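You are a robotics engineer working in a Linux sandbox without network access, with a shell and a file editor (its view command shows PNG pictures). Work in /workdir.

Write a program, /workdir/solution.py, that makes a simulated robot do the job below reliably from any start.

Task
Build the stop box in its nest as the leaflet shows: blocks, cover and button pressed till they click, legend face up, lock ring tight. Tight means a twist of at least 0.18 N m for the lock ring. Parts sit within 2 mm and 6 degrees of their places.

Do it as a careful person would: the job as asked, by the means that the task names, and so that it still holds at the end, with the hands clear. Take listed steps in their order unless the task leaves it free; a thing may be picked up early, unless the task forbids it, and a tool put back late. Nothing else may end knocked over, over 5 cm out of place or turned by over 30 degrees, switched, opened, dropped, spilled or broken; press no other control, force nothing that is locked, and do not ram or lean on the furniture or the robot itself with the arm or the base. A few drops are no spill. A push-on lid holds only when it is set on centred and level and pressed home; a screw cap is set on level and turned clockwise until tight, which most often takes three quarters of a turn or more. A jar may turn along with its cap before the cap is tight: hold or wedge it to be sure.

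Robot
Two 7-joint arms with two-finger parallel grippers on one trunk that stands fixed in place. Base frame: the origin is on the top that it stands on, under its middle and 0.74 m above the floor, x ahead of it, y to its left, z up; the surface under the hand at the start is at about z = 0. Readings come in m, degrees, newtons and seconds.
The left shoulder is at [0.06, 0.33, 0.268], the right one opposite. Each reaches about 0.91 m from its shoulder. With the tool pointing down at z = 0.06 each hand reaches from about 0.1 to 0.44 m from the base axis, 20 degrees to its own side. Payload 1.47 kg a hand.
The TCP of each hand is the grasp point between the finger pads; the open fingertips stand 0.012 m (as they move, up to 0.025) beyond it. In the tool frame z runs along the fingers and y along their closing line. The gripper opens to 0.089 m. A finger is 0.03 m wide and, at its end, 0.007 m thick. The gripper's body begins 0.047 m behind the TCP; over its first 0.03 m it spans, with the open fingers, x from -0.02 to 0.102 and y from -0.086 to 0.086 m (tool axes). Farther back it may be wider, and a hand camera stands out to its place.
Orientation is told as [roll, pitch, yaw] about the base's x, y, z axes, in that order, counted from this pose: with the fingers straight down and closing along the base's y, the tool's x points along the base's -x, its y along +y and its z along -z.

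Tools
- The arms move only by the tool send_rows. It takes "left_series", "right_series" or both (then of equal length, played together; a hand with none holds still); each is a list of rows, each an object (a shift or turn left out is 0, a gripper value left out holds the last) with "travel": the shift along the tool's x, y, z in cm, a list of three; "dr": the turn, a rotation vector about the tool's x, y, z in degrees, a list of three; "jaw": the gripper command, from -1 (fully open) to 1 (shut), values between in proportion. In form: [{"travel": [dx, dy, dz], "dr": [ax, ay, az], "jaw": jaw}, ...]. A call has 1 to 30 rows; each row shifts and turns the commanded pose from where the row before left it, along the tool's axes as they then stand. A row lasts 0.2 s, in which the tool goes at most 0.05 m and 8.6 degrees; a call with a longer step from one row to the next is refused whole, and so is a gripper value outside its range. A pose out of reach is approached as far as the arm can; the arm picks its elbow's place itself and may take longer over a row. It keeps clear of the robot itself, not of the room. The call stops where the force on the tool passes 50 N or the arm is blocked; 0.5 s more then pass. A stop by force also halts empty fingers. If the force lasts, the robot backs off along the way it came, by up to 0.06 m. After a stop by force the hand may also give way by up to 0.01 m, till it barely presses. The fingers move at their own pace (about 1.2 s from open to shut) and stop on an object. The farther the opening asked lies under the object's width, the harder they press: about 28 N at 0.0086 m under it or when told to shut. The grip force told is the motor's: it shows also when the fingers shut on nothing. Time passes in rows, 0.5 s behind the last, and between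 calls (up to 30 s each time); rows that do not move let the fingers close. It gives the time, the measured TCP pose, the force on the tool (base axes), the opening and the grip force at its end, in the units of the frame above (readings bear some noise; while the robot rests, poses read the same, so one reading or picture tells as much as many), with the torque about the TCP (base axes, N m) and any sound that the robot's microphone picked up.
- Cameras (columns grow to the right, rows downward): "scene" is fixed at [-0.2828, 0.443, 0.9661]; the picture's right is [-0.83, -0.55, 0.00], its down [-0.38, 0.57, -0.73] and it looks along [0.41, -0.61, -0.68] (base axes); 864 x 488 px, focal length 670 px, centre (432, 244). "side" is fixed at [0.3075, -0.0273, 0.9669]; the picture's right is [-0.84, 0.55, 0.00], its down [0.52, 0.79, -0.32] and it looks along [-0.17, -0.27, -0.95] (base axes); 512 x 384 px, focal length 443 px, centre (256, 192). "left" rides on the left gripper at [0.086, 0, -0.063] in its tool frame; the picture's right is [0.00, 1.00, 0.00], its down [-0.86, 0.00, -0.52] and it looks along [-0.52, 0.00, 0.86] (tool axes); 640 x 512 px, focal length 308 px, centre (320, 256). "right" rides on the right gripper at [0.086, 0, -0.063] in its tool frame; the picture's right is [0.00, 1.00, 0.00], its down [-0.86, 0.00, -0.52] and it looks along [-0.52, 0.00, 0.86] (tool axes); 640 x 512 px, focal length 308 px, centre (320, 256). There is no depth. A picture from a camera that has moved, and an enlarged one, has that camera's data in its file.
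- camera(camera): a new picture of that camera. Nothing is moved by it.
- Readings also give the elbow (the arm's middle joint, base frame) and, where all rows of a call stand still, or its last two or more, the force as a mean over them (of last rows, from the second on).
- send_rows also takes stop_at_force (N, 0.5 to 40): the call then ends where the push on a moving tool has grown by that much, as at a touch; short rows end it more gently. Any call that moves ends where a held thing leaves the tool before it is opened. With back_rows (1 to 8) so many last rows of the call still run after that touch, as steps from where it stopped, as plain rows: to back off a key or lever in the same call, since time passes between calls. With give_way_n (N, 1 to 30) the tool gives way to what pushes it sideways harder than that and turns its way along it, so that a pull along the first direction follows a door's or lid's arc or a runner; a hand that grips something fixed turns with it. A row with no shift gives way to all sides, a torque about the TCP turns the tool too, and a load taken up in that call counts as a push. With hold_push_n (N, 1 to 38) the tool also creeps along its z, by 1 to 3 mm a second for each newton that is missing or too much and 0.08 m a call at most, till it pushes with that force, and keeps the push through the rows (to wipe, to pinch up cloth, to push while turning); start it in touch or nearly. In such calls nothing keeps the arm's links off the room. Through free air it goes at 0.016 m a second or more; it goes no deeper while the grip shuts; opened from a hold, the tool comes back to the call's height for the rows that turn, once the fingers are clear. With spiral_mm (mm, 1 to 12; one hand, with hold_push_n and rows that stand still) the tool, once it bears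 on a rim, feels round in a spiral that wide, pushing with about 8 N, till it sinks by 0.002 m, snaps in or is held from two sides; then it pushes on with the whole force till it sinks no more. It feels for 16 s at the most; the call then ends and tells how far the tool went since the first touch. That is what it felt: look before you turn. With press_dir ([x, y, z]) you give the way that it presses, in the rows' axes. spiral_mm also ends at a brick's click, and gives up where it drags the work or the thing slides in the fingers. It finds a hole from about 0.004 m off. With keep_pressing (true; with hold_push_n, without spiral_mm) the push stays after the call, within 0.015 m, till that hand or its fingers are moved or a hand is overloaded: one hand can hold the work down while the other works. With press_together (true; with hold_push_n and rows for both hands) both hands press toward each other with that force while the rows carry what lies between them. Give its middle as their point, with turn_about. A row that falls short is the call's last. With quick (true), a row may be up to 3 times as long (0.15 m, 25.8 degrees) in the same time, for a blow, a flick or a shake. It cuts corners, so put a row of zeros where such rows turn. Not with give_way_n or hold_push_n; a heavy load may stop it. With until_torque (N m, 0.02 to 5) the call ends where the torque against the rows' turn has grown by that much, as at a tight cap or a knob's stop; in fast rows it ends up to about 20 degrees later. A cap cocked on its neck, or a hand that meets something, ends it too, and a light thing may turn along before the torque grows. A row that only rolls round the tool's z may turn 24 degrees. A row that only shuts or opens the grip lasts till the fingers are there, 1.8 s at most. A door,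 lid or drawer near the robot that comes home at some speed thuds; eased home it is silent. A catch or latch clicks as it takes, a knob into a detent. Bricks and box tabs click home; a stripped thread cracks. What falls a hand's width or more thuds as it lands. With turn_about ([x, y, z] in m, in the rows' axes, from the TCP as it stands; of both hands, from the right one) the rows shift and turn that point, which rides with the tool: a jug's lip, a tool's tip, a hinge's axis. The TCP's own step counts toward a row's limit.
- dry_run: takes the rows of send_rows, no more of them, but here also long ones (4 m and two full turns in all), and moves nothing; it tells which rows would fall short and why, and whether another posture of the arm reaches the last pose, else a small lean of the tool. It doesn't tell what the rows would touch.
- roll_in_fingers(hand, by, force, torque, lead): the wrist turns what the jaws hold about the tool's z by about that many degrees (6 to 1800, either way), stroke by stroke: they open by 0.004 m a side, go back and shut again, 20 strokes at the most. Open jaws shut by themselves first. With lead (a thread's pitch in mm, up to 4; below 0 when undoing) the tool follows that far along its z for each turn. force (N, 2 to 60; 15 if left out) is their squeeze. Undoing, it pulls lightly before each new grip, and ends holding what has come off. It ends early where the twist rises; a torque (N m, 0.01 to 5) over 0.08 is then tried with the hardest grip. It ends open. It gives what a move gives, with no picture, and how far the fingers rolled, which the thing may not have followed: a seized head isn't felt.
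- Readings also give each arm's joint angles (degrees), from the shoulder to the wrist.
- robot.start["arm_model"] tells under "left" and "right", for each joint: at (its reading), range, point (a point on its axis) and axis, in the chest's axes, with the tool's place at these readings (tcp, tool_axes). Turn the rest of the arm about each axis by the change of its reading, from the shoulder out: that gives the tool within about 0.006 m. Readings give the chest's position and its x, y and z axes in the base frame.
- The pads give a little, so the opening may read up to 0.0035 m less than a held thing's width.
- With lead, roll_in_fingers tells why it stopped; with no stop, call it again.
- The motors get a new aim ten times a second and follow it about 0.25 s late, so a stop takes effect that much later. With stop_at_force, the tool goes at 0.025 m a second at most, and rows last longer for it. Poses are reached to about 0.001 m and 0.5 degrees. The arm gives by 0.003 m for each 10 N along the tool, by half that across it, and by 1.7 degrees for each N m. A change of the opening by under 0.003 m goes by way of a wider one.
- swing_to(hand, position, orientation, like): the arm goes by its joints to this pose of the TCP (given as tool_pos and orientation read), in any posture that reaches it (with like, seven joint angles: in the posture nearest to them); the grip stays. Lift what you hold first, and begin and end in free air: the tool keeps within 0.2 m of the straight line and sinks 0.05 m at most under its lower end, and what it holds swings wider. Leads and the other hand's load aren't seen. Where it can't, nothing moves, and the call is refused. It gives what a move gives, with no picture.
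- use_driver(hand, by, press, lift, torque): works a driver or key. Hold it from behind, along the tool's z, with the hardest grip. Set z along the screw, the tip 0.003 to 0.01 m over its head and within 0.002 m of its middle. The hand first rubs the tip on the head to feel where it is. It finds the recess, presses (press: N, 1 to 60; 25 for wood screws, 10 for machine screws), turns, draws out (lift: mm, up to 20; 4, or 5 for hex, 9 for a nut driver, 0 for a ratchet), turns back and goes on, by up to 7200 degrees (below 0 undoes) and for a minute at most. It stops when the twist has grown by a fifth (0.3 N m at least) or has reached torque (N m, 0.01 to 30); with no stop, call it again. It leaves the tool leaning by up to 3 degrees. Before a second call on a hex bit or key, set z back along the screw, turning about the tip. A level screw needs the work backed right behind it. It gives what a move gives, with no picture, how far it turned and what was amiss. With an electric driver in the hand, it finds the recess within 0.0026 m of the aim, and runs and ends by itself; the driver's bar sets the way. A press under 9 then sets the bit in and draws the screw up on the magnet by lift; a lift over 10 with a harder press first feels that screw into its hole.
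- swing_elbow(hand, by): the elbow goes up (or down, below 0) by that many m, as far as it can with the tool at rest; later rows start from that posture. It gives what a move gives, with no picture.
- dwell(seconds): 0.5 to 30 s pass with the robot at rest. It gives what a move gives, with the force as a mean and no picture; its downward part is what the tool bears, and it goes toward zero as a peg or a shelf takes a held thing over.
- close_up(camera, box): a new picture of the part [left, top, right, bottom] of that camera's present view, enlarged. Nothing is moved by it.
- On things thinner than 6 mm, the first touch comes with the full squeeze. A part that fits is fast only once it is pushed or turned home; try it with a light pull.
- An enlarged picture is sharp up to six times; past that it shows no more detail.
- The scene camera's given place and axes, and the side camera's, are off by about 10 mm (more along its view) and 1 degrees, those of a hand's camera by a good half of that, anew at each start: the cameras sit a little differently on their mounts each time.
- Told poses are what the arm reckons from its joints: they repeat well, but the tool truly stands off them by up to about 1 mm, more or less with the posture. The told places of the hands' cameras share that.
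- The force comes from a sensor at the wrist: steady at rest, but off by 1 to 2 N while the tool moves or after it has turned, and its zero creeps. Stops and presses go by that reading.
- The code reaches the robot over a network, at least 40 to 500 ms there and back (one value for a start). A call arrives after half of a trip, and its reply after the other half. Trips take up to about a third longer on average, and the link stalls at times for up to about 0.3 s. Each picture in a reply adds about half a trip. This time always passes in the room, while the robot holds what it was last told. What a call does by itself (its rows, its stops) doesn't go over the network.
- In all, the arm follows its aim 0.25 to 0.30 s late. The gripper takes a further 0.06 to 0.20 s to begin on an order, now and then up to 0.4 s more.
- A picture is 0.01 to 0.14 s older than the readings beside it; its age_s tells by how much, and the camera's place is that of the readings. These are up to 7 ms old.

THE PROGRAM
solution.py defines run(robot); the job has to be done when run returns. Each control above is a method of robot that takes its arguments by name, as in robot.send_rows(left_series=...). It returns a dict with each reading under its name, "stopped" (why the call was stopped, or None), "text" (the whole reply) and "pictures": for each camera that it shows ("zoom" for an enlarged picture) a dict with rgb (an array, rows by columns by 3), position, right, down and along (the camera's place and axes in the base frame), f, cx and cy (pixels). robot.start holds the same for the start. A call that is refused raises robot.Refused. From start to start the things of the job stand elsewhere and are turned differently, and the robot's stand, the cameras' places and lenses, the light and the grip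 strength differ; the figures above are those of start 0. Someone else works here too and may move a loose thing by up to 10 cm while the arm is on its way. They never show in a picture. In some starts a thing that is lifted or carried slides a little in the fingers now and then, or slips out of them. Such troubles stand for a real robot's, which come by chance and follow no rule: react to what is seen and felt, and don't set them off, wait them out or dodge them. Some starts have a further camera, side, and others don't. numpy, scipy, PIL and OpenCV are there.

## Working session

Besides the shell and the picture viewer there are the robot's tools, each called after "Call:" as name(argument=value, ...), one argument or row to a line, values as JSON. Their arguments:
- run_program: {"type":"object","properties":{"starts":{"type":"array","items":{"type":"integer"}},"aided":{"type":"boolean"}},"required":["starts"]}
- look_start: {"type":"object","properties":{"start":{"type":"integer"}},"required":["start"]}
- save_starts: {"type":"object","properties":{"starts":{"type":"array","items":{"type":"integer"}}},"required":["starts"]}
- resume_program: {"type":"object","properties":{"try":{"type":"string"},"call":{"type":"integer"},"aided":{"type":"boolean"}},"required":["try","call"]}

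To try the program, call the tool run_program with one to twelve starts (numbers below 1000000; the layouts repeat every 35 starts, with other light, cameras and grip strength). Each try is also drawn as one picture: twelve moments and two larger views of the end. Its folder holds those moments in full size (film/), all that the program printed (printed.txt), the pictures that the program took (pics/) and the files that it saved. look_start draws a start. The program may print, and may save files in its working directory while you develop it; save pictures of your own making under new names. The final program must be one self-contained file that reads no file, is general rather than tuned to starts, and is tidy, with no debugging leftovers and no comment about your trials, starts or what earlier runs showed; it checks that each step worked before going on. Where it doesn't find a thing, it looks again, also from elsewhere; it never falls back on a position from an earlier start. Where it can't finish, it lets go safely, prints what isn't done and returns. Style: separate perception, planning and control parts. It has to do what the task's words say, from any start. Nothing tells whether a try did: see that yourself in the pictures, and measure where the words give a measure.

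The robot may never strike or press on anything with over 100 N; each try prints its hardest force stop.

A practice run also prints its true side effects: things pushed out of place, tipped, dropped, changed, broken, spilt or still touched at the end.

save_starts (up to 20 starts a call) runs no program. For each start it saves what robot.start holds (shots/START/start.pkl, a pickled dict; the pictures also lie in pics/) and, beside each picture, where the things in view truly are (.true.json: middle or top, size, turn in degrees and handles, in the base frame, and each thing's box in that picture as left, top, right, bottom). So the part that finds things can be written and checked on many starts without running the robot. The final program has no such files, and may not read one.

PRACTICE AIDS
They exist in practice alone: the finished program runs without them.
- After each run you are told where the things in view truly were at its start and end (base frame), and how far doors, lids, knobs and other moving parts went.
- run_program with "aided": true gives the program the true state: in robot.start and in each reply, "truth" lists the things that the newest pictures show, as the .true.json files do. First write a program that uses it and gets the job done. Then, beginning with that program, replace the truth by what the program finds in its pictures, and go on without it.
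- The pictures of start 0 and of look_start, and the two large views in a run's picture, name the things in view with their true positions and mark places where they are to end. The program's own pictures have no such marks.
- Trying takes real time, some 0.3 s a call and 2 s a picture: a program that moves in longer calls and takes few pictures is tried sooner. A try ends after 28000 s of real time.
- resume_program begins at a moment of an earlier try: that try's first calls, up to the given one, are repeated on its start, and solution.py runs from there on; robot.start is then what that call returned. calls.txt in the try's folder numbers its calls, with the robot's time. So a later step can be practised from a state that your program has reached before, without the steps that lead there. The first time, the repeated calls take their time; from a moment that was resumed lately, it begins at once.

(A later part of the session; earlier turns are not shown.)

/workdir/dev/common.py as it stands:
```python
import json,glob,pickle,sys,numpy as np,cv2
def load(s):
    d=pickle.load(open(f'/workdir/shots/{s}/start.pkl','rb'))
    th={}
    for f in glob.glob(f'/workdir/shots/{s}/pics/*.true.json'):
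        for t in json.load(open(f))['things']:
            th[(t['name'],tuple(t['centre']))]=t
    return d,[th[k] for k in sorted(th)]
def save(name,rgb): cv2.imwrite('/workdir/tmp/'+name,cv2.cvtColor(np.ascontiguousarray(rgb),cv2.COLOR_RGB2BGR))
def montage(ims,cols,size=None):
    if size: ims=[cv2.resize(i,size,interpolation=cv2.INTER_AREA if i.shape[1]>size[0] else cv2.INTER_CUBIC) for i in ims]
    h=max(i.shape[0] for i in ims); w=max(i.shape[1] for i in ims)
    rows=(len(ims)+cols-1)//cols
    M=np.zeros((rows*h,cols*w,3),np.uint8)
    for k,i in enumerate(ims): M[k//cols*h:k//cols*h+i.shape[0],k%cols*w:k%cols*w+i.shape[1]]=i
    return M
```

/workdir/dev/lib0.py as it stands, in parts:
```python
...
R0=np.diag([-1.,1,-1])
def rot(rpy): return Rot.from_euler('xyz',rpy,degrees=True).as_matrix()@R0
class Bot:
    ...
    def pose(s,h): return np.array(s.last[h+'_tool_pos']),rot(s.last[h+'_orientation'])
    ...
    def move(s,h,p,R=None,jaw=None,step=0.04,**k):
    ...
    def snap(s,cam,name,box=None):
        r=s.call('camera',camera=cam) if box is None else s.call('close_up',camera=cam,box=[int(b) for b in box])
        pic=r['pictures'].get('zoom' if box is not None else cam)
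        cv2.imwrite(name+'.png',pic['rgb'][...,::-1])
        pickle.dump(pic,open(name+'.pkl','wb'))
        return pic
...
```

View /workdir/tmp/g.png

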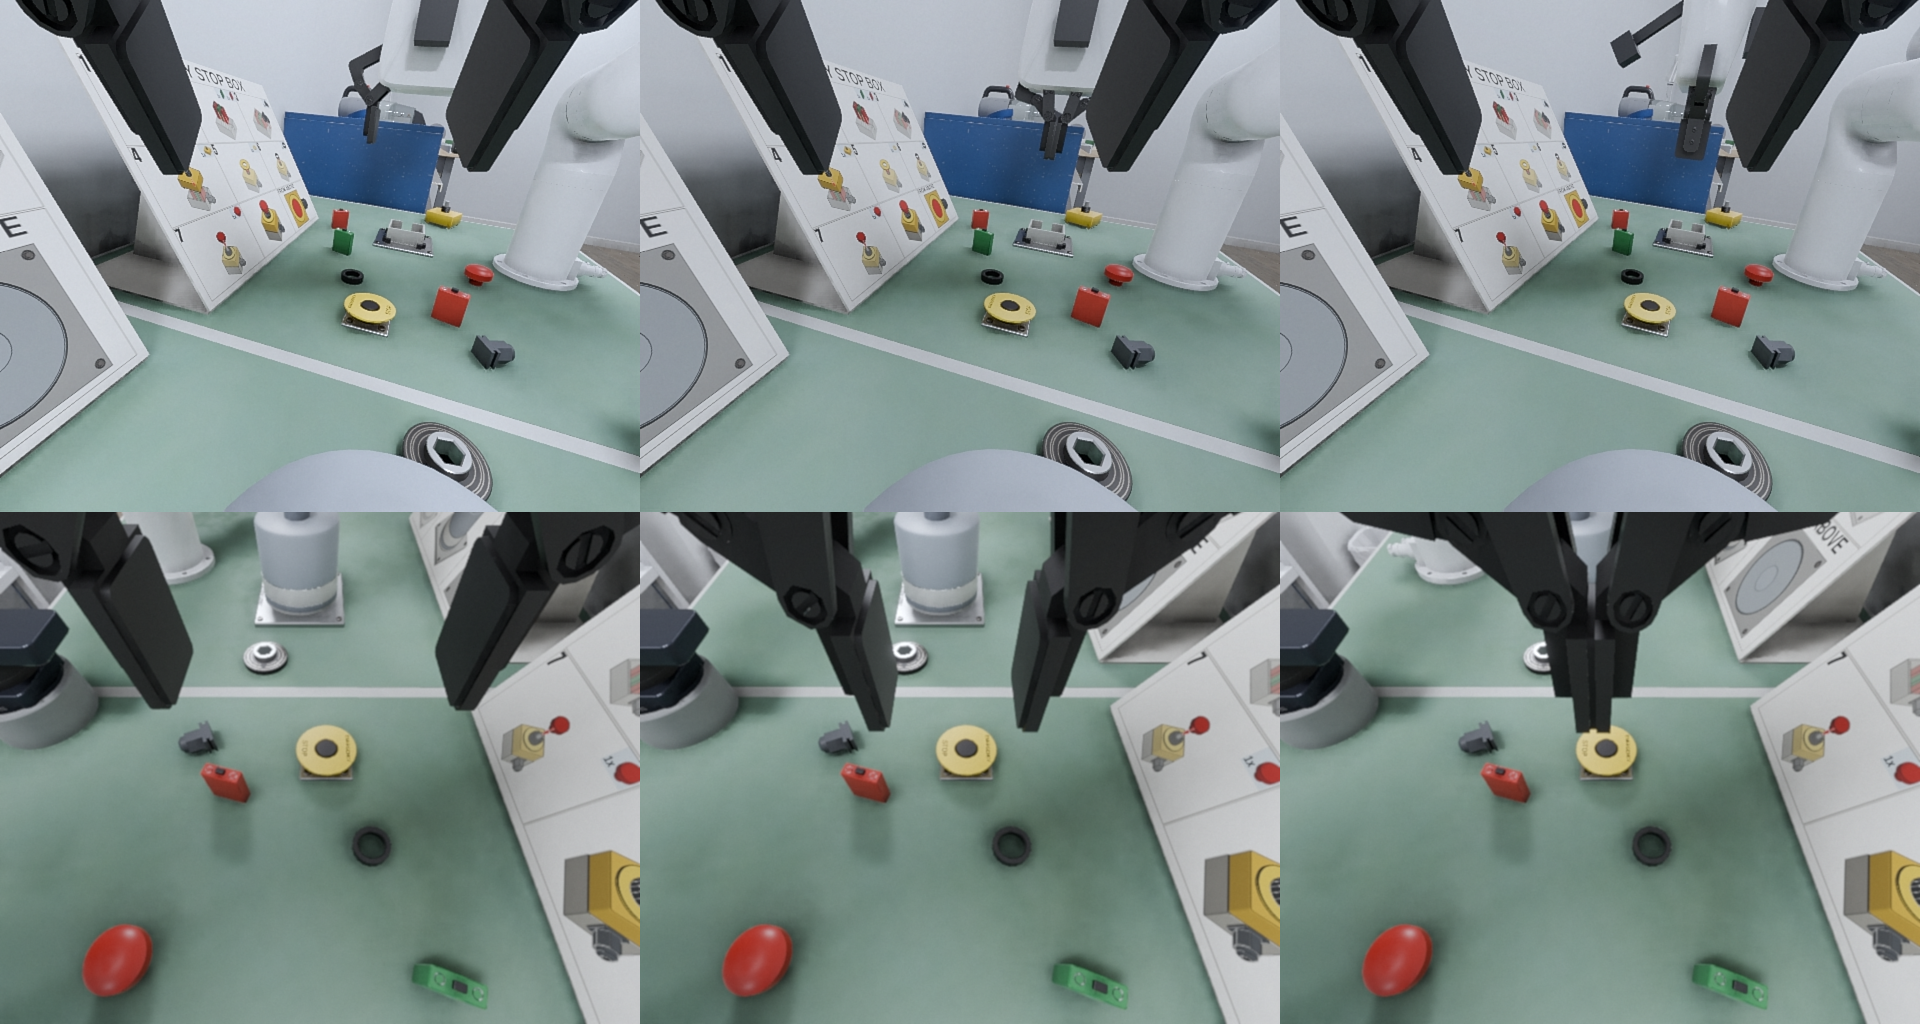

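```bash
cd /workdir; cat dev/lib0.py > solution.py; cat >> solution.py <<'E'
def look_at(b,h,target,yaw,dist,name,half=0.05,pitch=0,off=0):
    R=rot([0,0,yaw])@Rot.from_euler('y',pitch,degrees=True).as_matrix()
    a=np.radians(31.16+off)
    along=R@np.array([-np.sin(a),0,np.cos(a)])
    cam=np.array(target)-along*dist
    p=cam-R@np.array([0.086,0,-0.063])
    p0,Ra=b.pose(h)
    b.move(h,[p0[0],p0[1],max(p0[2],0.13)],Ra)
    b.move(h,[p[0],p[1],max(p[2],0.13)],R)
    if p[2]<0.13: b.move(h,p,R)
    pp,RR=b.pose(h)
    d=RR.T@(np.array(target)-pp)-np.array([0.086,0,-0.063])
    z=d@[-0.5174,0,0.8558]; u=[320+308*d[1]/z,256+308*(d@[-0.8558,0,-0.5174])/z]; w=half/z*308
    b.snap(h,name,[u[0]-w*1.25,u[1]-w,u[0]+w*1.25,u[1]+w])
def run(robot):
    b=Bot(robot)
    b.move('left',[0.40,0.25,0.33])
    b.move('right',[0.33,-0.30,0.25],rot([0,0,0]))
    B=[0.283,-0.365,0.02]
    for i,(yaw,dist,pitch) in enumerate([(0,0.2,0),(60,0.2,0),(120,0.2,0),(180,0.2,0),(240,0.2,0),(180,0.3,0),(90,0.2,-30),(90,0.22,25),(0,0.22,25)]):
        if yaw==0 and i>0: b.move('right',[0.33,-0.30,0.25],rot([0,0,45]))
        look_at(b,'right',B,yaw,dist,'base%d'%i,0.065,pitch)
    for n,T,half,yaws in [('green',[0.384,-0.247,0.022],0.03,[71,161,200]),('ring',[0.346,-0.152,0.005],0.025,[180,90]),('legend',[0.308,-0.06,0.012],0.04,[90,180]),('gland',[0.176,-0.045,0.01],0.025,[203,113,70])]:
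        for k,yaw in enumerate(yaws):
            look_at(b,'right',T,yaw,0.18,n+str(k),half)
    look_at(b,'right',[0.176,-0.045,0.01],113,0.17,'gland3',0.025,pitch=-25,off=10)
    look_at(b,'right',[0.176,-0.045,0.01],113,0.19,'gland4',0.025,pitch=20,off=-10)
    look_at(b,'right',[0.176,-0.045,0.01],203,0.17,'gland5',0.025,pitch=-25,off=10)
    look_at(b,'right',[0.166,-0.233,0.014],200,0.22,'button0',0.03,pitch=-25,off=15)
    look_at(b,'right',[0.166,-0.233,0.014],200,0.22,'button1',0.03,pitch=-10,off=0)
    look_at(b,'right',[0.308,-0.06,0.012],110,0.19,'legend2',0.04,pitch=-30,off=12)
    look_at(b,'right',[0.384,-0.247,0.022],71,0.19,'green3',0.03,pitch=-30,off=10)
    b.move('right',[0.36,-0.36,0.25],rot([0,0,120]))
    b.move('right',[0.3,-0.55,0.25],rot([0,0,150]))
    C=[0.198,-0.572,0.03]
    look_at(b,'right',C,155,0.2,'cover0',0.055)
    look_at(b,'right',C,155,0.2,'cover1',0.055,pitch=-30,off=12)
    look_at(b,'right',C,110,0.2,'cover2',0.055)
    look_at(b,'right',C,65,0.2,'cover3',0.055)
E
```

```text
(no output)
```

Call:
run_program(
  starts=[0],
  aided=true,
)

```text
start 0: the program ran to its end; ended at 122 s after 118 calls; force stops 2, the hardest at 50 N; side effects: none; picture: runs/005_start0/film.png
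truly, at the start (base frame, m): cable gland middle [0.176, -0.045, 0.01], turned -157.0 degrees; legend plate middle [0.308, -0.06, 0.018], turned -90.0 degrees; stop box cover middle [0.198, -0.572, 0.031], turned 65.0 degrees; lock ring middle [0.346, -0.152, 0.005], turned 32.0 degrees; mushroom button middle [0.166, -0.233, 0.014], turned 140.0 degrees; red contact block middle [0.219, -0.1, 0.022], turned 74.0 degrees; green contact block middle [0.384, -0.247, 0.022], turned 71.0 degrees; red contact block middle [0.422, -0.38, 0.022], turned -62.0 degrees; leaflet middle [0.571, -0.2, 0.133], turned -89.0 degrees; stop box base middle [0.283, -0.365, 0.021], turned -90.0 degrees; worn brake disc middle [0.233, 0.09, 0.008], turned -80.0 degrees; leaflet middle [0.572, 0.295, 0.133], turned -90.0 degrees
truly, at the end (base frame, m): cable gland middle [0.176, -0.045, 0.01], turned -157.0 degrees; legend plate middle [0.308, -0.06, 0.018], turned -90.0 degrees; stop box cover middle [0.27, -0.605, 0.031], turned 76.0 degrees; lock ring middle [0.346, -0.152, 0.005], turned 32.0 degrees; mushroom button middle [0.166, -0.233, 0.014], turned 140.0 degrees; red contact block middle [0.219, -0.1, 0.022], turned 74.0 degrees; green contact block middle [0.384, -0.247, 0.022], turned 71.0 degrees; red contact block middle [0.422, -0.38, 0.022], turned -62.0 degrees; stop box base middle [0.283, -0.365, 0.021], turned -90.0 degrees; leaflet middle [0.572, 0.295, 0.133], turned -90.0 degrees; worn brake disc middle [0.233, 0.09, 0.008], turned -80.0 degrees; safety goggles middle [0.468, -0.88, 0.257], turned -80.0 degrees
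 0.2122 -0.2162  0.1325] -> [ 0.212  -0.2167  0.1322] [0.0, -10.2, -160.0] F [0.9, 2.4, 0.1] gap 0.0887 None []
move right [ 0.212  -0.2167  0.1322] -> [ 0.212  -0.2168  0.1322] [0.0, -10.2, -160.0] F [1.1, 2.3, -0.1] gap 0.0887 None []
move right [ 0.334  -0.1313  0.13  ] -> [ 0.334  -0.1316  0.1294] [0.1, -30.1, 110.0] F [0.8, 2.1, 0.2] gap 0.0887 None []
move right [ 0.334  -0.1313  0.0555] -> [ 0.3341 -0.131   0.0563] [0.1, -30.0, 109.7] F [1.1, 1.9, 0.2] gap 0.0887 None []
move right [ 0.3341 -0.131   0.13  ] -> [ 0.3334 -0.1309  0.129 ] [0.0, -29.7, 109.7] F [0.7, 1.9, -0.2] gap 0.0887 None []
move right [ 0.36   -0.3168  0.13  ] -> [ 0.3602 -0.3175  0.1297] [-0.1, -30.4, 71.1] F [0.8, 1.2, 0.2] gap 0.0887 None []
move right [ 0.36   -0.3168  0.0718] -> [ 0.3604 -0.3167  0.0721] [0.2, -30.0, 71.2] F [0.9, 1.6, 0.0] gap 0.0887 None []
move right [ 0.36 -0.36  0.25] -> [ 0.3599 -0.3593  0.2506] [0.0, 0.1, 119.9] F [1.2, 1.7, -0.3] gap 0.0887 None []
move right [ 0.3  -0.55  0.25] -> [ 0.3002 -0.5492  0.2495] [0.1, 0.1, 150.1] F [1.1, 1.9, -0.1] gap 0.0887 None []
move right [ 0.3002 -0.5492  0.2495] -> [ 0.2999 -0.5496  0.2494] [0.1, 0.1, 150.1] F [1.2, 2.2, -0.2] gap 0.0887 None []
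move right [ 0.2138 -0.5794  0.1381] -> [ 0.2134 -0.5789  0.1386] [-0.3, -0.2, 154.5] F [1.0, 2.1, -0.3] gap 0.0887 None []
move right [ 0.2134 -0.5789  0.1386] -> [ 0.2135 -0.5789  0.1386] [-0.2, -0.2, 154.5] F [1.4, 2.3, 0.0] gap 0.0887 None []
move right [ 0.2754 -0.6081  0.13  ] -> [ 0.2703 -0.5988  0.1297] [2.4, -27.6, 153.0] F [0.9, 2.6, -0.4] gap 0.0887 stopped in row 4 (right hand): the force on the tool passed its limit at 50 N (the readings are from after the stop); the commanded pose is now the measured one []
move right [ 0.2754 -0.6081  0.0764] -> [ 0.2741 -0.5977  0.1089] [2.0, -28.3, 153.9] F [0.9, 2.5, -0.2] gap 0.0887 stopped in row 2 (right hand): the force on the tool passed its limit at 50 N (the readings are from after the stop); the commanded pose is now the measured one []
move right [ 0.2741 -0.5977  0.13  ] -> [ 0.2743 -0.598   0.1314] [1.7, -28.3, 154.0] F [1.3, 2.9, 0.1] gap 0.0887 None []
move right [ 0.204  -0.5884  0.1381] -> [ 0.2042 -0.5879  0.1375] [0.3, 0.3, 110.8] F [1.1, 4.8, 0.6] gap 0.0887 None []
move right [ 0.2042 -0.5879  0.1375] -> [ 0.2042 -0.5879  0.1375] [0.1, 0.3, 110.5] F [1.5, 5.3, 0.6] gap 0.0887 None []
move right [ 0.1906 -0.5878  0.1381] -> [ 0.1905 -0.5882  0.1378] [0.0, -0.4, 64.6] F [0.3, 1.0, -0.2] gap 0.0887 None []
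```

```bash
cd /workdir/dev; python3 -c "
from common import *
R='/workdir/runs/005_start0/'
rd=lambda n: cv2.imread(R+n+'.png')[...,::-1]
save('parts.png',montage([rd(n)[::-1,::-1] for n in 'gland0 gland1 gland2 gland3 gland4 gland5 button0 button1 legend2 green3 ring0 base6'.split()],4,(480,384)))
"
```

```text
(no output)
```

View /workdir/tmp/parts.png

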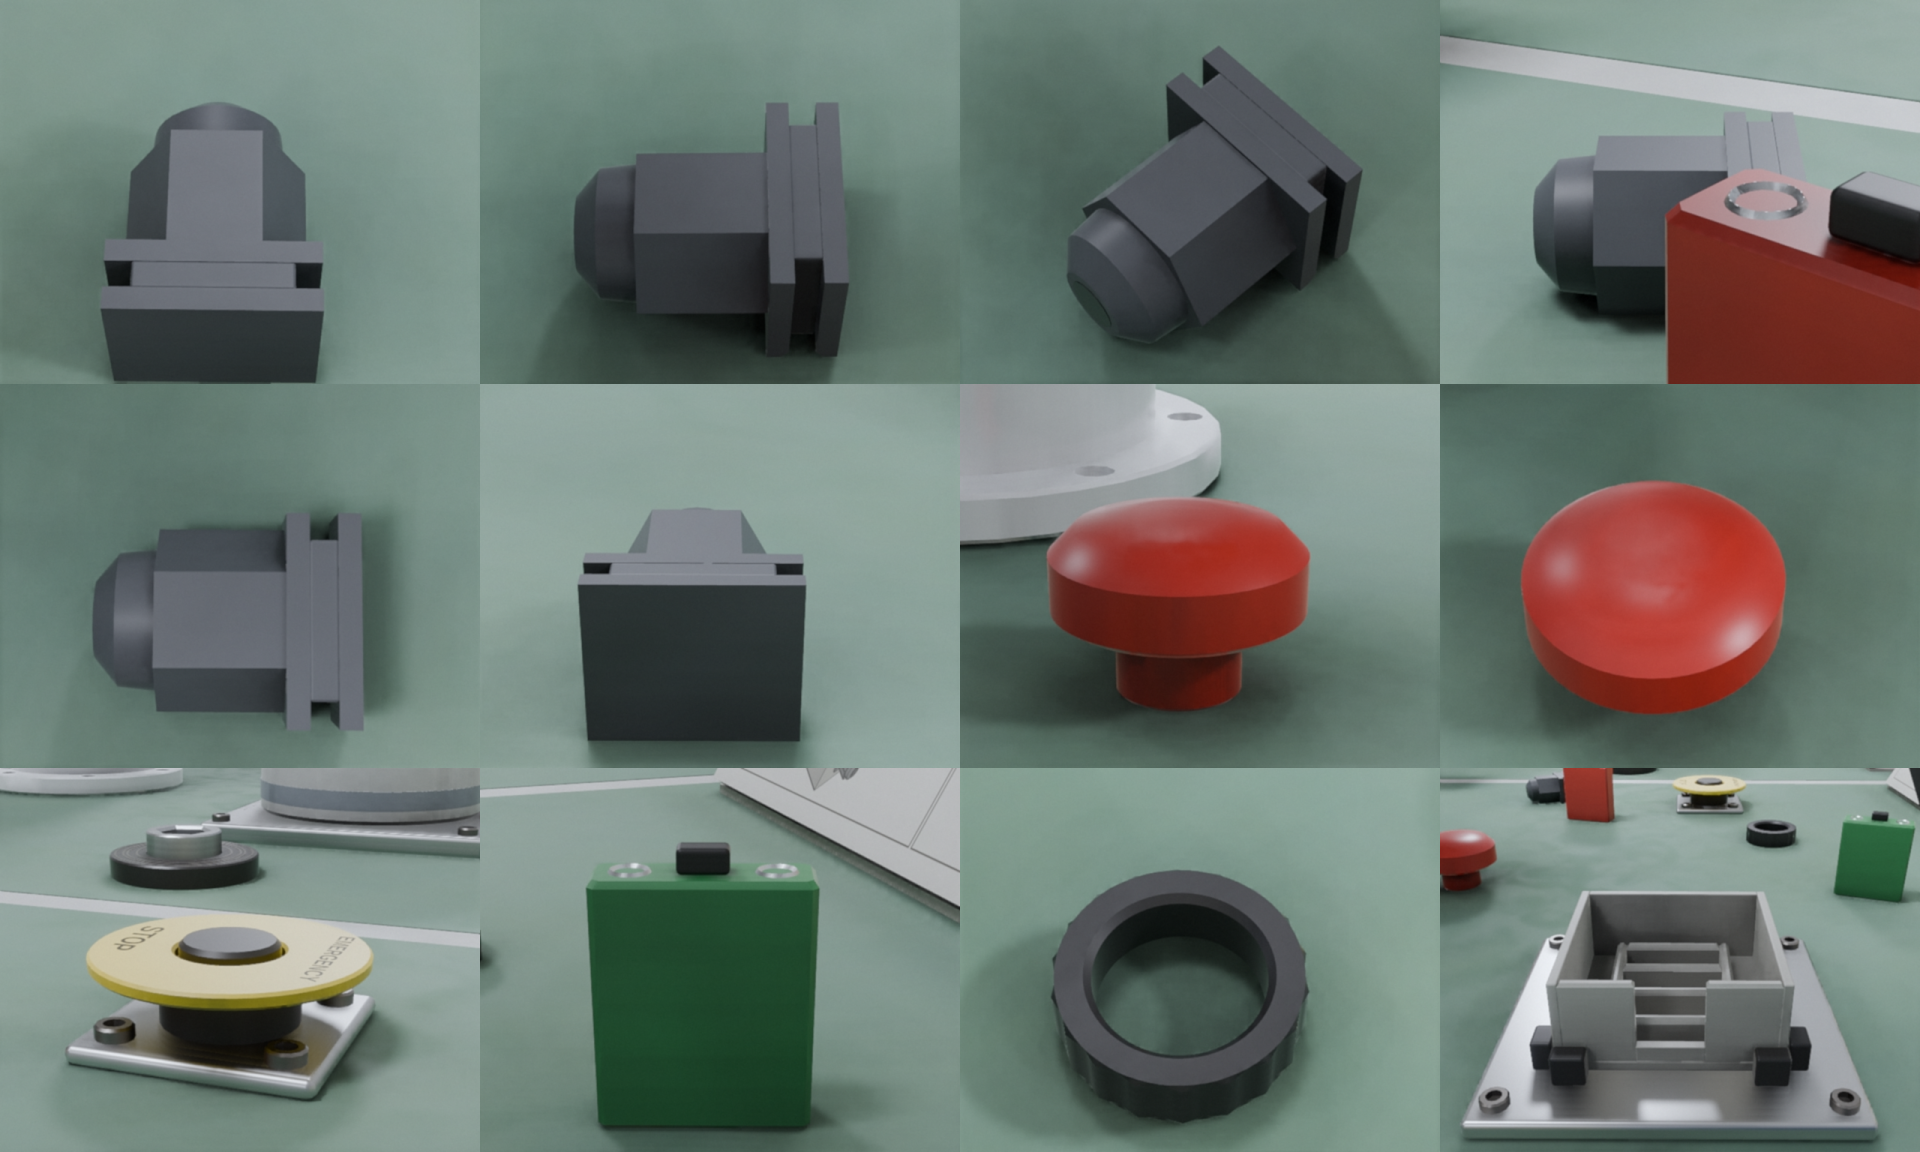

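View /workdir/runs/005_start0/film.png

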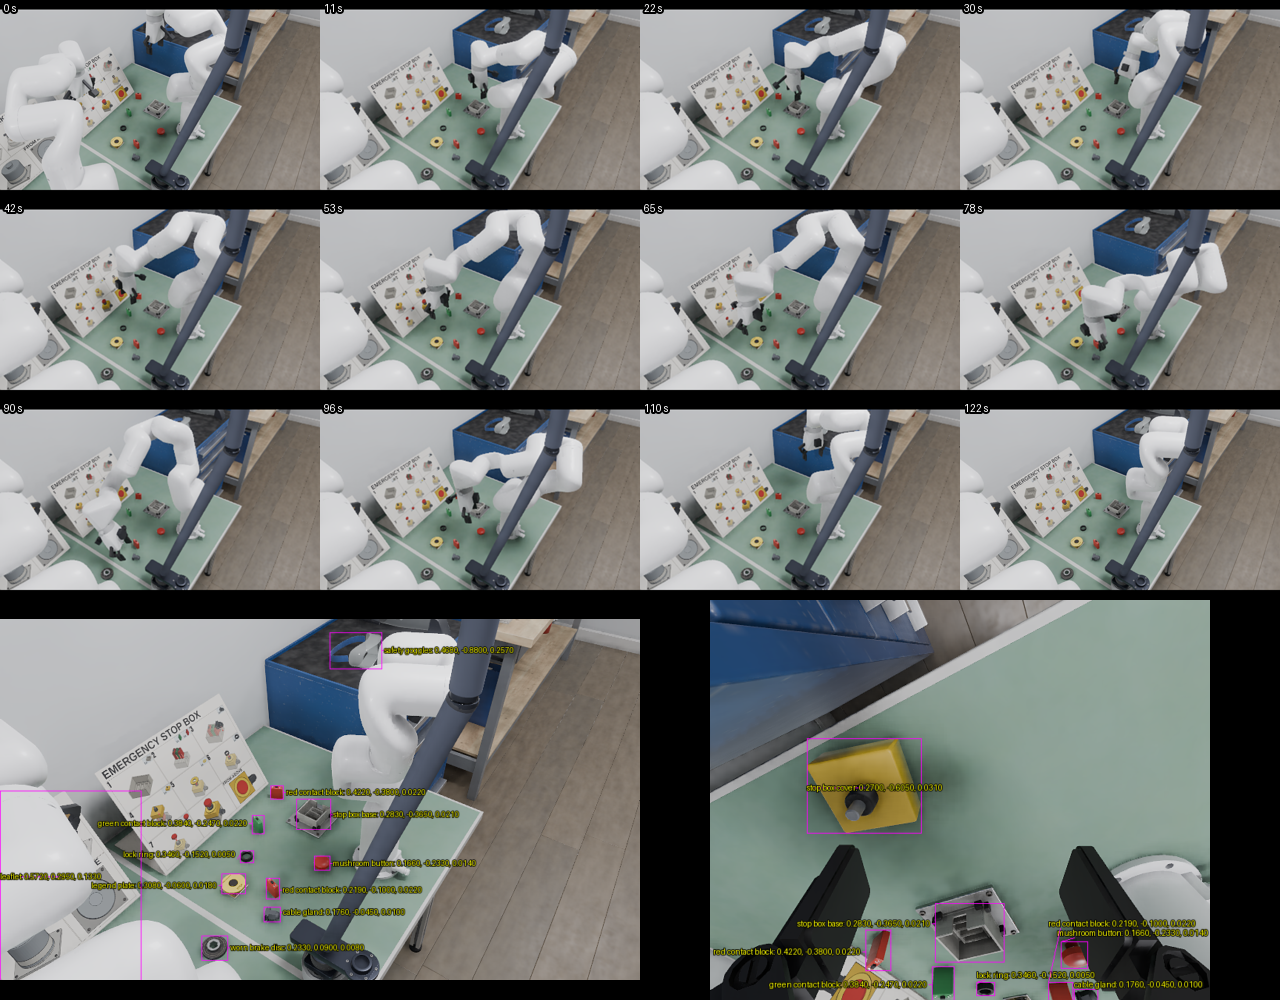

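```bash
mkdir -p /workdir/src; cd /workdir/dev; cat > fit0.py <<'E'
import numpy as np, cv2, pickle
from scipy.spatial import ConvexHull
from scipy.spatial.transform import Rotation as Rot
from scipy.optimize import least_squares
from common import *
np.set_printoptions(precision=3,suppress=True,linewidth=160)
class View:
    def __init__(s,pic):
        s.rgb=pic['rgb']; A=np.column_stack([pic['right'],pic['down'],pic['along']]); u,_,vt=np.linalg.svd(A)
        s.R0=u@vt; s.p0=np.array(pic['position'])*1000; s.f=pic['f']; s.c=np.array([pic['cx'],pic['cy']])-0.5
        s.img=cv2.GaussianBlur(s.rgb.astype(np.float32),(0,0),0.8); s.mount(np.zeros(6))
    def mount(s,m): s.R=s.R0@Rot.from_rotvec(np.radians(m[3:6])).as_matrix(); s.p=s.p0+s.R0@m[:3]
    def proj(s,P):
        d=(P-s.p)@s.R; return s.c+s.f*d[...,:2]/d[...,2:]
    def plane(s,uv,z):
        d=np.append((np.array(uv)-s.c)/s.f,1)@s.R.T; return s.p+d*(z-s.p[2])/d[2]
def V(run,n): return View(pickle.load(open(f'/workdir/runs/{run}/{n}.pkl','rb')))
def rz(a): return Rot.from_euler('z',a,degrees=True).as_matrix()
def seg(a,b,n=12,m=0.08):
    a=np.array(a,float);b=np.array(b,float);t=np.linspace(m,1-m,n)[:,None]
    return np.hstack([a+(b-a)*t,np.tile((b-a)/np.linalg.norm(b-a),(n,1))])
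def rect(hx,hy,z,n=12,cx=0,cy=0):
    c=[(cx+hx,cy+hy,z),(cx-hx,cy+hy,z),(cx-hx,cy-hy,z),(cx+hx,cy-hy,z)]
    return np.vstack([seg(c[i],c[(i+1)%4],n) for i in range(4)])
def circ(r,z,n=48,cx=0,cy=0):
    a=np.linspace(0,2*np.pi,n,endpoint=False)
    return np.column_stack([cx+r*np.cos(a),cy+r*np.sin(a),np.full(n,z),-np.sin(a),np.cos(a),0*a])
def place(S,x,y,yaw,z=0):
    R=rz(yaw); return np.hstack([S[:,:3]@R.T+[x,y,z],S[:,3:]@R.T])
def search(v,S,reach):
    u=v.proj(S[:,:3]); t=v.proj(S[:,:3]+S[:,3:]*0.1)-u; t/=np.linalg.norm(t,axis=1)[:,None]+1e-9; n=t[:,::-1]*[1,-1]
    k=np.arange(-reach-1,reach+1.01,0.5)
    g=(u[:,None,None]+n[:,None,None]*k[None,:,None,None]+t[:,None,None]*np.array([-2,-1,0,1,2])[None,None,:,None]).astype(np.float32)
    pr=cv2.remap(v.img,g[...,0].reshape(len(S),-1),g[...,1].reshape(len(S),-1),cv2.INTER_LINEAR,borderMode=cv2.BORDER_REPLICATE).reshape(len(S),len(k),5,3).mean(2)
    d=np.linalg.norm(pr[:,2:]-pr[:,:-2],axis=2); kk=k[1:-1]
    w=d*np.exp(-0.5*(kk/reach)**2)
    i=np.clip(w.argmax(1),1,len(kk)-2); r=np.arange(len(S)); a,b,c=d[r,i-1],d[r,i],d[r,i+1]
    off=kk[i]+0.5*np.clip(0.5*(a-c)/(a-2*b+c-1e-9),-1,1)
    ok=(b>4)&(b>=a)&(b>=c)&(u>2).all(1)&(u<np.array(v.rgb.shape[1::-1])-3).all(1)
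    return u+n*off[:,None],n,ok
def fit(views,model,P,free,reaches=(20,12,8,5,3,3),verbose=True,vis=None):
    """model(P,view index)->samples ; P dict; mount in P['m0'..'m5']"""
    P=dict(P)
    def setm(P):
        m=np.array([P['m%d'%i] for i in range(6)])
        for v in views: v.mount(m)
    for reach in reaches:
        setm(P); E=[search(v,model(P,i),reach) for i,v in enumerate(views)]
        if vis: E=[(e,n,ok&vis(P,i)) for i,(e,n,ok) in enumerate(E)]
        x0=np.array([P[k] for k in free])
        def res(x):
            Q={**P,**dict(zip(free,x))}; setm(Q)
            return np.concatenate([(((v.proj(model(Q,i)[:,:3])-e)*n).sum(1))[ok] for i,(v,(e,n,ok)) in enumerate(zip(views,E))]+[(x-x0)*0.05])
        r=least_squares(res,x0,loss='cauchy',f_scale=max(0.7,reach/4),diff_step=None,max_nfev=30)
        P.update(zip(free,r.x))
    setm(P)
    if verbose: print({k:round(float(P[k]),2) for k in free},'med',np.median(np.abs(r.fun)).round(2))
    return P
def overlay(v,S,flip=True):
    im=np.ascontiguousarray(v.rgb.copy())
    for u in v.proj(S[:,:3]):
        if np.abs(u).max()<5000: cv2.circle(im,tuple(np.round(u*16).astype(int)),12,(255,0,255),-1,cv2.LINE_AA,4)
    return im[::-1,::-1] if flip else im
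def rectify(v,x,y,z,half,yaw=0,res=0.1):
    a=np.arange(-half,half+res/2,res); X,Y=np.meshgrid(a,-a)
    Pw=np.stack([X,Y,0*X],-1)@rz(yaw).T+[x,y,z]; u=v.proj(Pw).astype(np.float32)
    return cv2.remap(v.rgb,u[...,0],u[...,1],cv2.INTER_CUBIC)
M0={'m%d'%i:0. for i in range(6)}
E
cat > m1.py <<'E'
from fit0 import *
run='005_start0'
vs=[V(run,'base%d'%i) for i in range(9)]
P=dict(M0,x=283,y=-365,yaw=-90,h=34,z=36,ph=52,pz=6)
def model(P,i): return place(np.vstack([rect(P['h'],P['h'],P['z'],20),rect(P['ph'],P['ph'],P['pz'],10)]),P['x'],P['y'],P['yaw'])
save('o.png',montage([overlay(v,model(P,i)) for i,v in enumerate(vs)],3))
E
python3 m1.py
```

```text
(no output)
```

View /workdir/tmp/o.png

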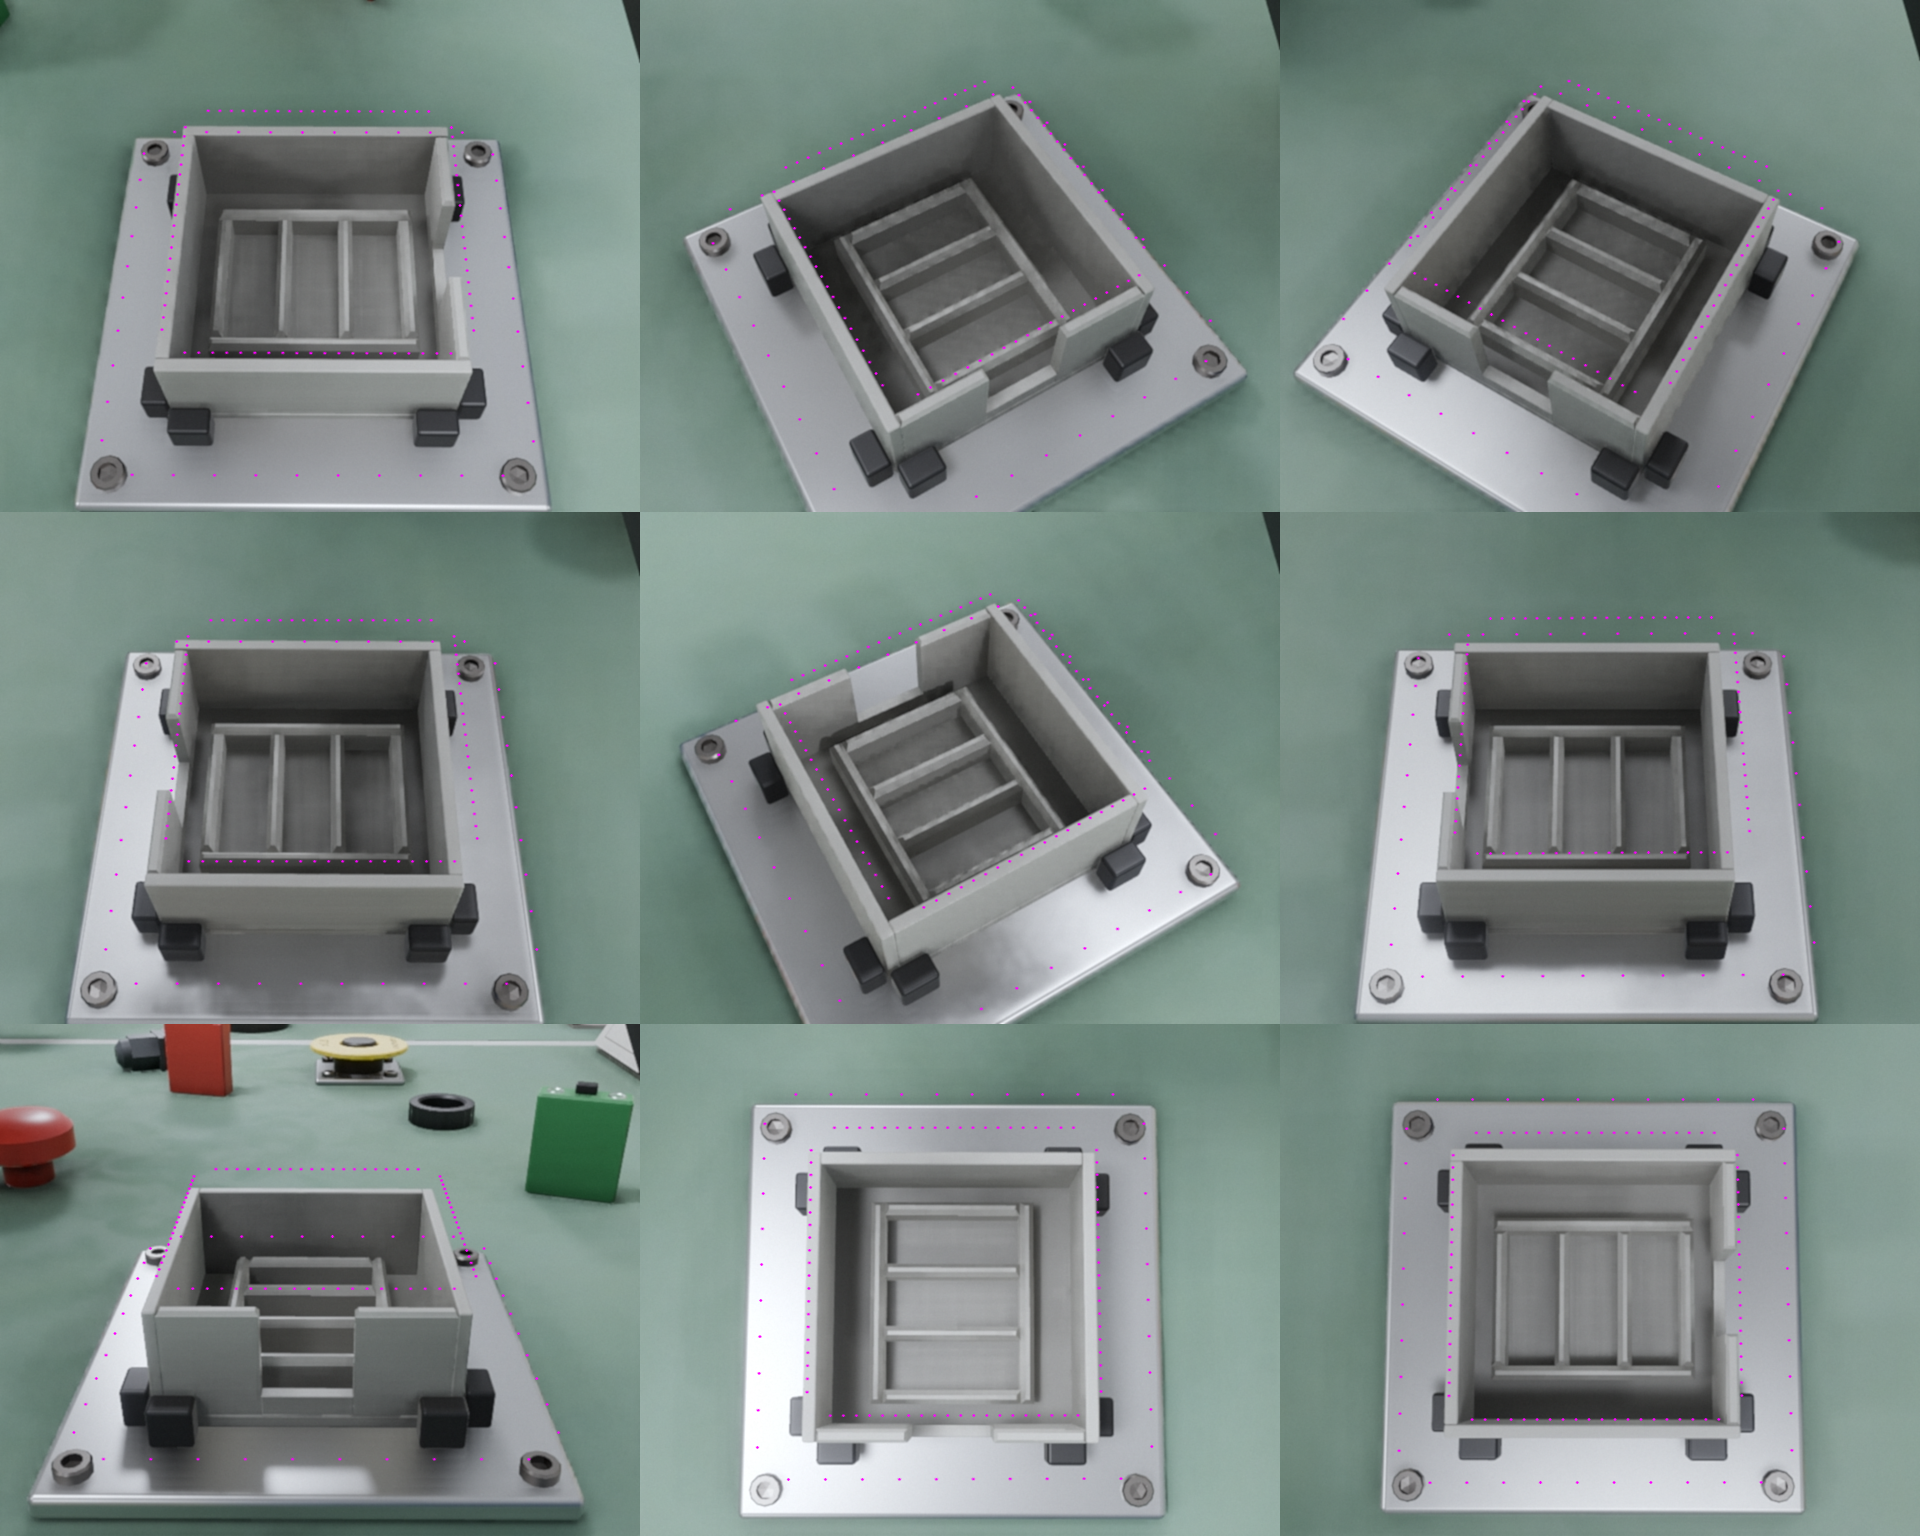

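```bash
cd /workdir/dev; cat > m1.py <<'E'
from fit0 import *
run='005_start0'
vs=[V(run,'base%d'%i) for i in range(9)]
clicks={0:[(184,128),(447,128),(470,373),(155,373)],1:[(762,198),(1000,95),(1152,292),(893,433)],3:[(176,642),(439,643),(462,887),(145,886)],5:[(1455,644),(1719,645),(1733,881),(1437,880)],7:[(821,1152),(1094,1153),(1099,1441),(804,1439)]}
def res(x):
    o=[]
    for i,c in clicks.items():
        v=vs[i]; v.mount(x[:6]); C=np.array([[1,1],[1,-1],[-1,-1],[-1,1]])*34
        U=v.proj(np.c_[C,np.full(4,36)]@rz(x[8]).T+[x[6],x[7],0])
        for p in c:
            p=np.array([639-p[0]%640,511-p[1]%512]); o+=list(min(U-p,key=np.linalg.norm))
    return np.array(o)
r=least_squares(res,[0,0,0,0,0,0,283,-365,0]); print(r.x,np.abs(r.fun).max())
P=dict({'m%d'%i:r.x[i] for i in range(6)},x=r.x[6],y=r.x[7],yaw=-90+r.x[8],h=34,z=36,hi=31,zi=35,ph=54,pz=6)
def model(P,i): return place(np.vstack([rect(P['h'],P['h'],P['z'],20),rect(P['hi'],P['hi'],P['zi'],20)]),P['x'],P['y'],P['yaw'])
def vis(P,i):
    S=model(P,i); c=S[:,:3]-[P['x'],P['y'],0]; n=np.cross(S[:,3:],[0,0,1]); f=((vs[i].p-S[:,:3])*n).sum(1)
    L=c@rz(P['yaw']); slot=(L[:,0]>25)&(np.abs(L[:,1])<12)
    return np.r_[f[:80]<-5,f[80:]>5]&~slot
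mm=['m%d'%i for i in range(6)]
P=fit(vs,model,P,mm+['x','y','yaw','hi','h'],(4,3,3,2,2),vis=vis)
P=fit(vs,model,P,mm+['x','y','yaw','hi','h','zi'],(2,2),vis=vis)
for i in range(9):
    Q=fit([vs[i]],lambda P,_:model(P,i),P,['x','y','yaw','m2'],(3,2,2),vis=lambda P,_:vis(P,i))
for v in vs: v.mount(np.array([P[k] for k in mm]))
pickle.dump(P,open('P0.pkl','wb'))
a=rectify(vs[7],P['x'],P['y'],36,40,P['yaw']); b=rectify(vs[8],P['x'],P['y'],17,40,P['yaw'])
def grid(a):
    a=a.copy()
    for k in range(0,801,50): 
        a[k,:12]=a[:12,k]=a[k,-12:]=a[-12:,k]=(255,0,255); 
        for j in range(0,801,50): a[max(k-1,0):k+1,max(j-1,0):j+1]=(255,0,255)
    return a
save('o.png',montage([grid(a),grid(b)],2))
E
python3 m1.py
```

```text
[  -1.145    4.226   -1.036   -0.246   -0.236    1.018  284.162 -366.223   -1.455] 11.290126856868369
{'m0': -2.09, 'm1': 2.84, 'm2': 1.29, 'm3': -0.57, 'm4': -0.08, 'm5': 0.11, 'x': 283.85, 'y': -366.22, 'yaw': -90.38, 'hi': 30.88, 'h': 34.0} med 0.13
{'m0': -2.11, 'm1': 2.82, 'm2': 1.21, 'm3': -0.58, 'm4': -0.08, 'm5': -0.07, 'x': 283.84, 'y': -366.22, 'yaw': -90.19, 'hi': 30.94, 'h': 34.02, 'zi': 35.22} med 0.17
{'x': 283.98, 'y': -366.34, 'yaw': -90.13, 'm2': 0.98} med 0.08
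{'x': 283.91, 'y': -366.29, 'yaw': -90.18, 'm2': 1.33} med 0.09
{'x': 283.84, 'y': -366.24, 'yaw': -90.22, 'm2': 1.21} med 0.11
{'x': 283.65, 'y': -366.19, 'yaw': -90.21, 'm2': 0.73} med 0.11
{'x': 284.02, 'y': -366.04, 'yaw': -90.18, 'm2': 0.33} med 0.1
{'x': 283.8, 'y': -366.22, 'yaw': -90.21, 'm2': 0.98} med 0.04
{'x': 283.49, 'y': -365.94, 'yaw': -90.34, 'm2': 0.22} med 0.12
{'x': 284.72, 'y': -366.11, 'yaw': -90.12, 'm2': 1.32} med 0.2
{'x': 283.82, 'y': -366.8, 'yaw': -90.08, 'm2': 1.51} med 0.08
```

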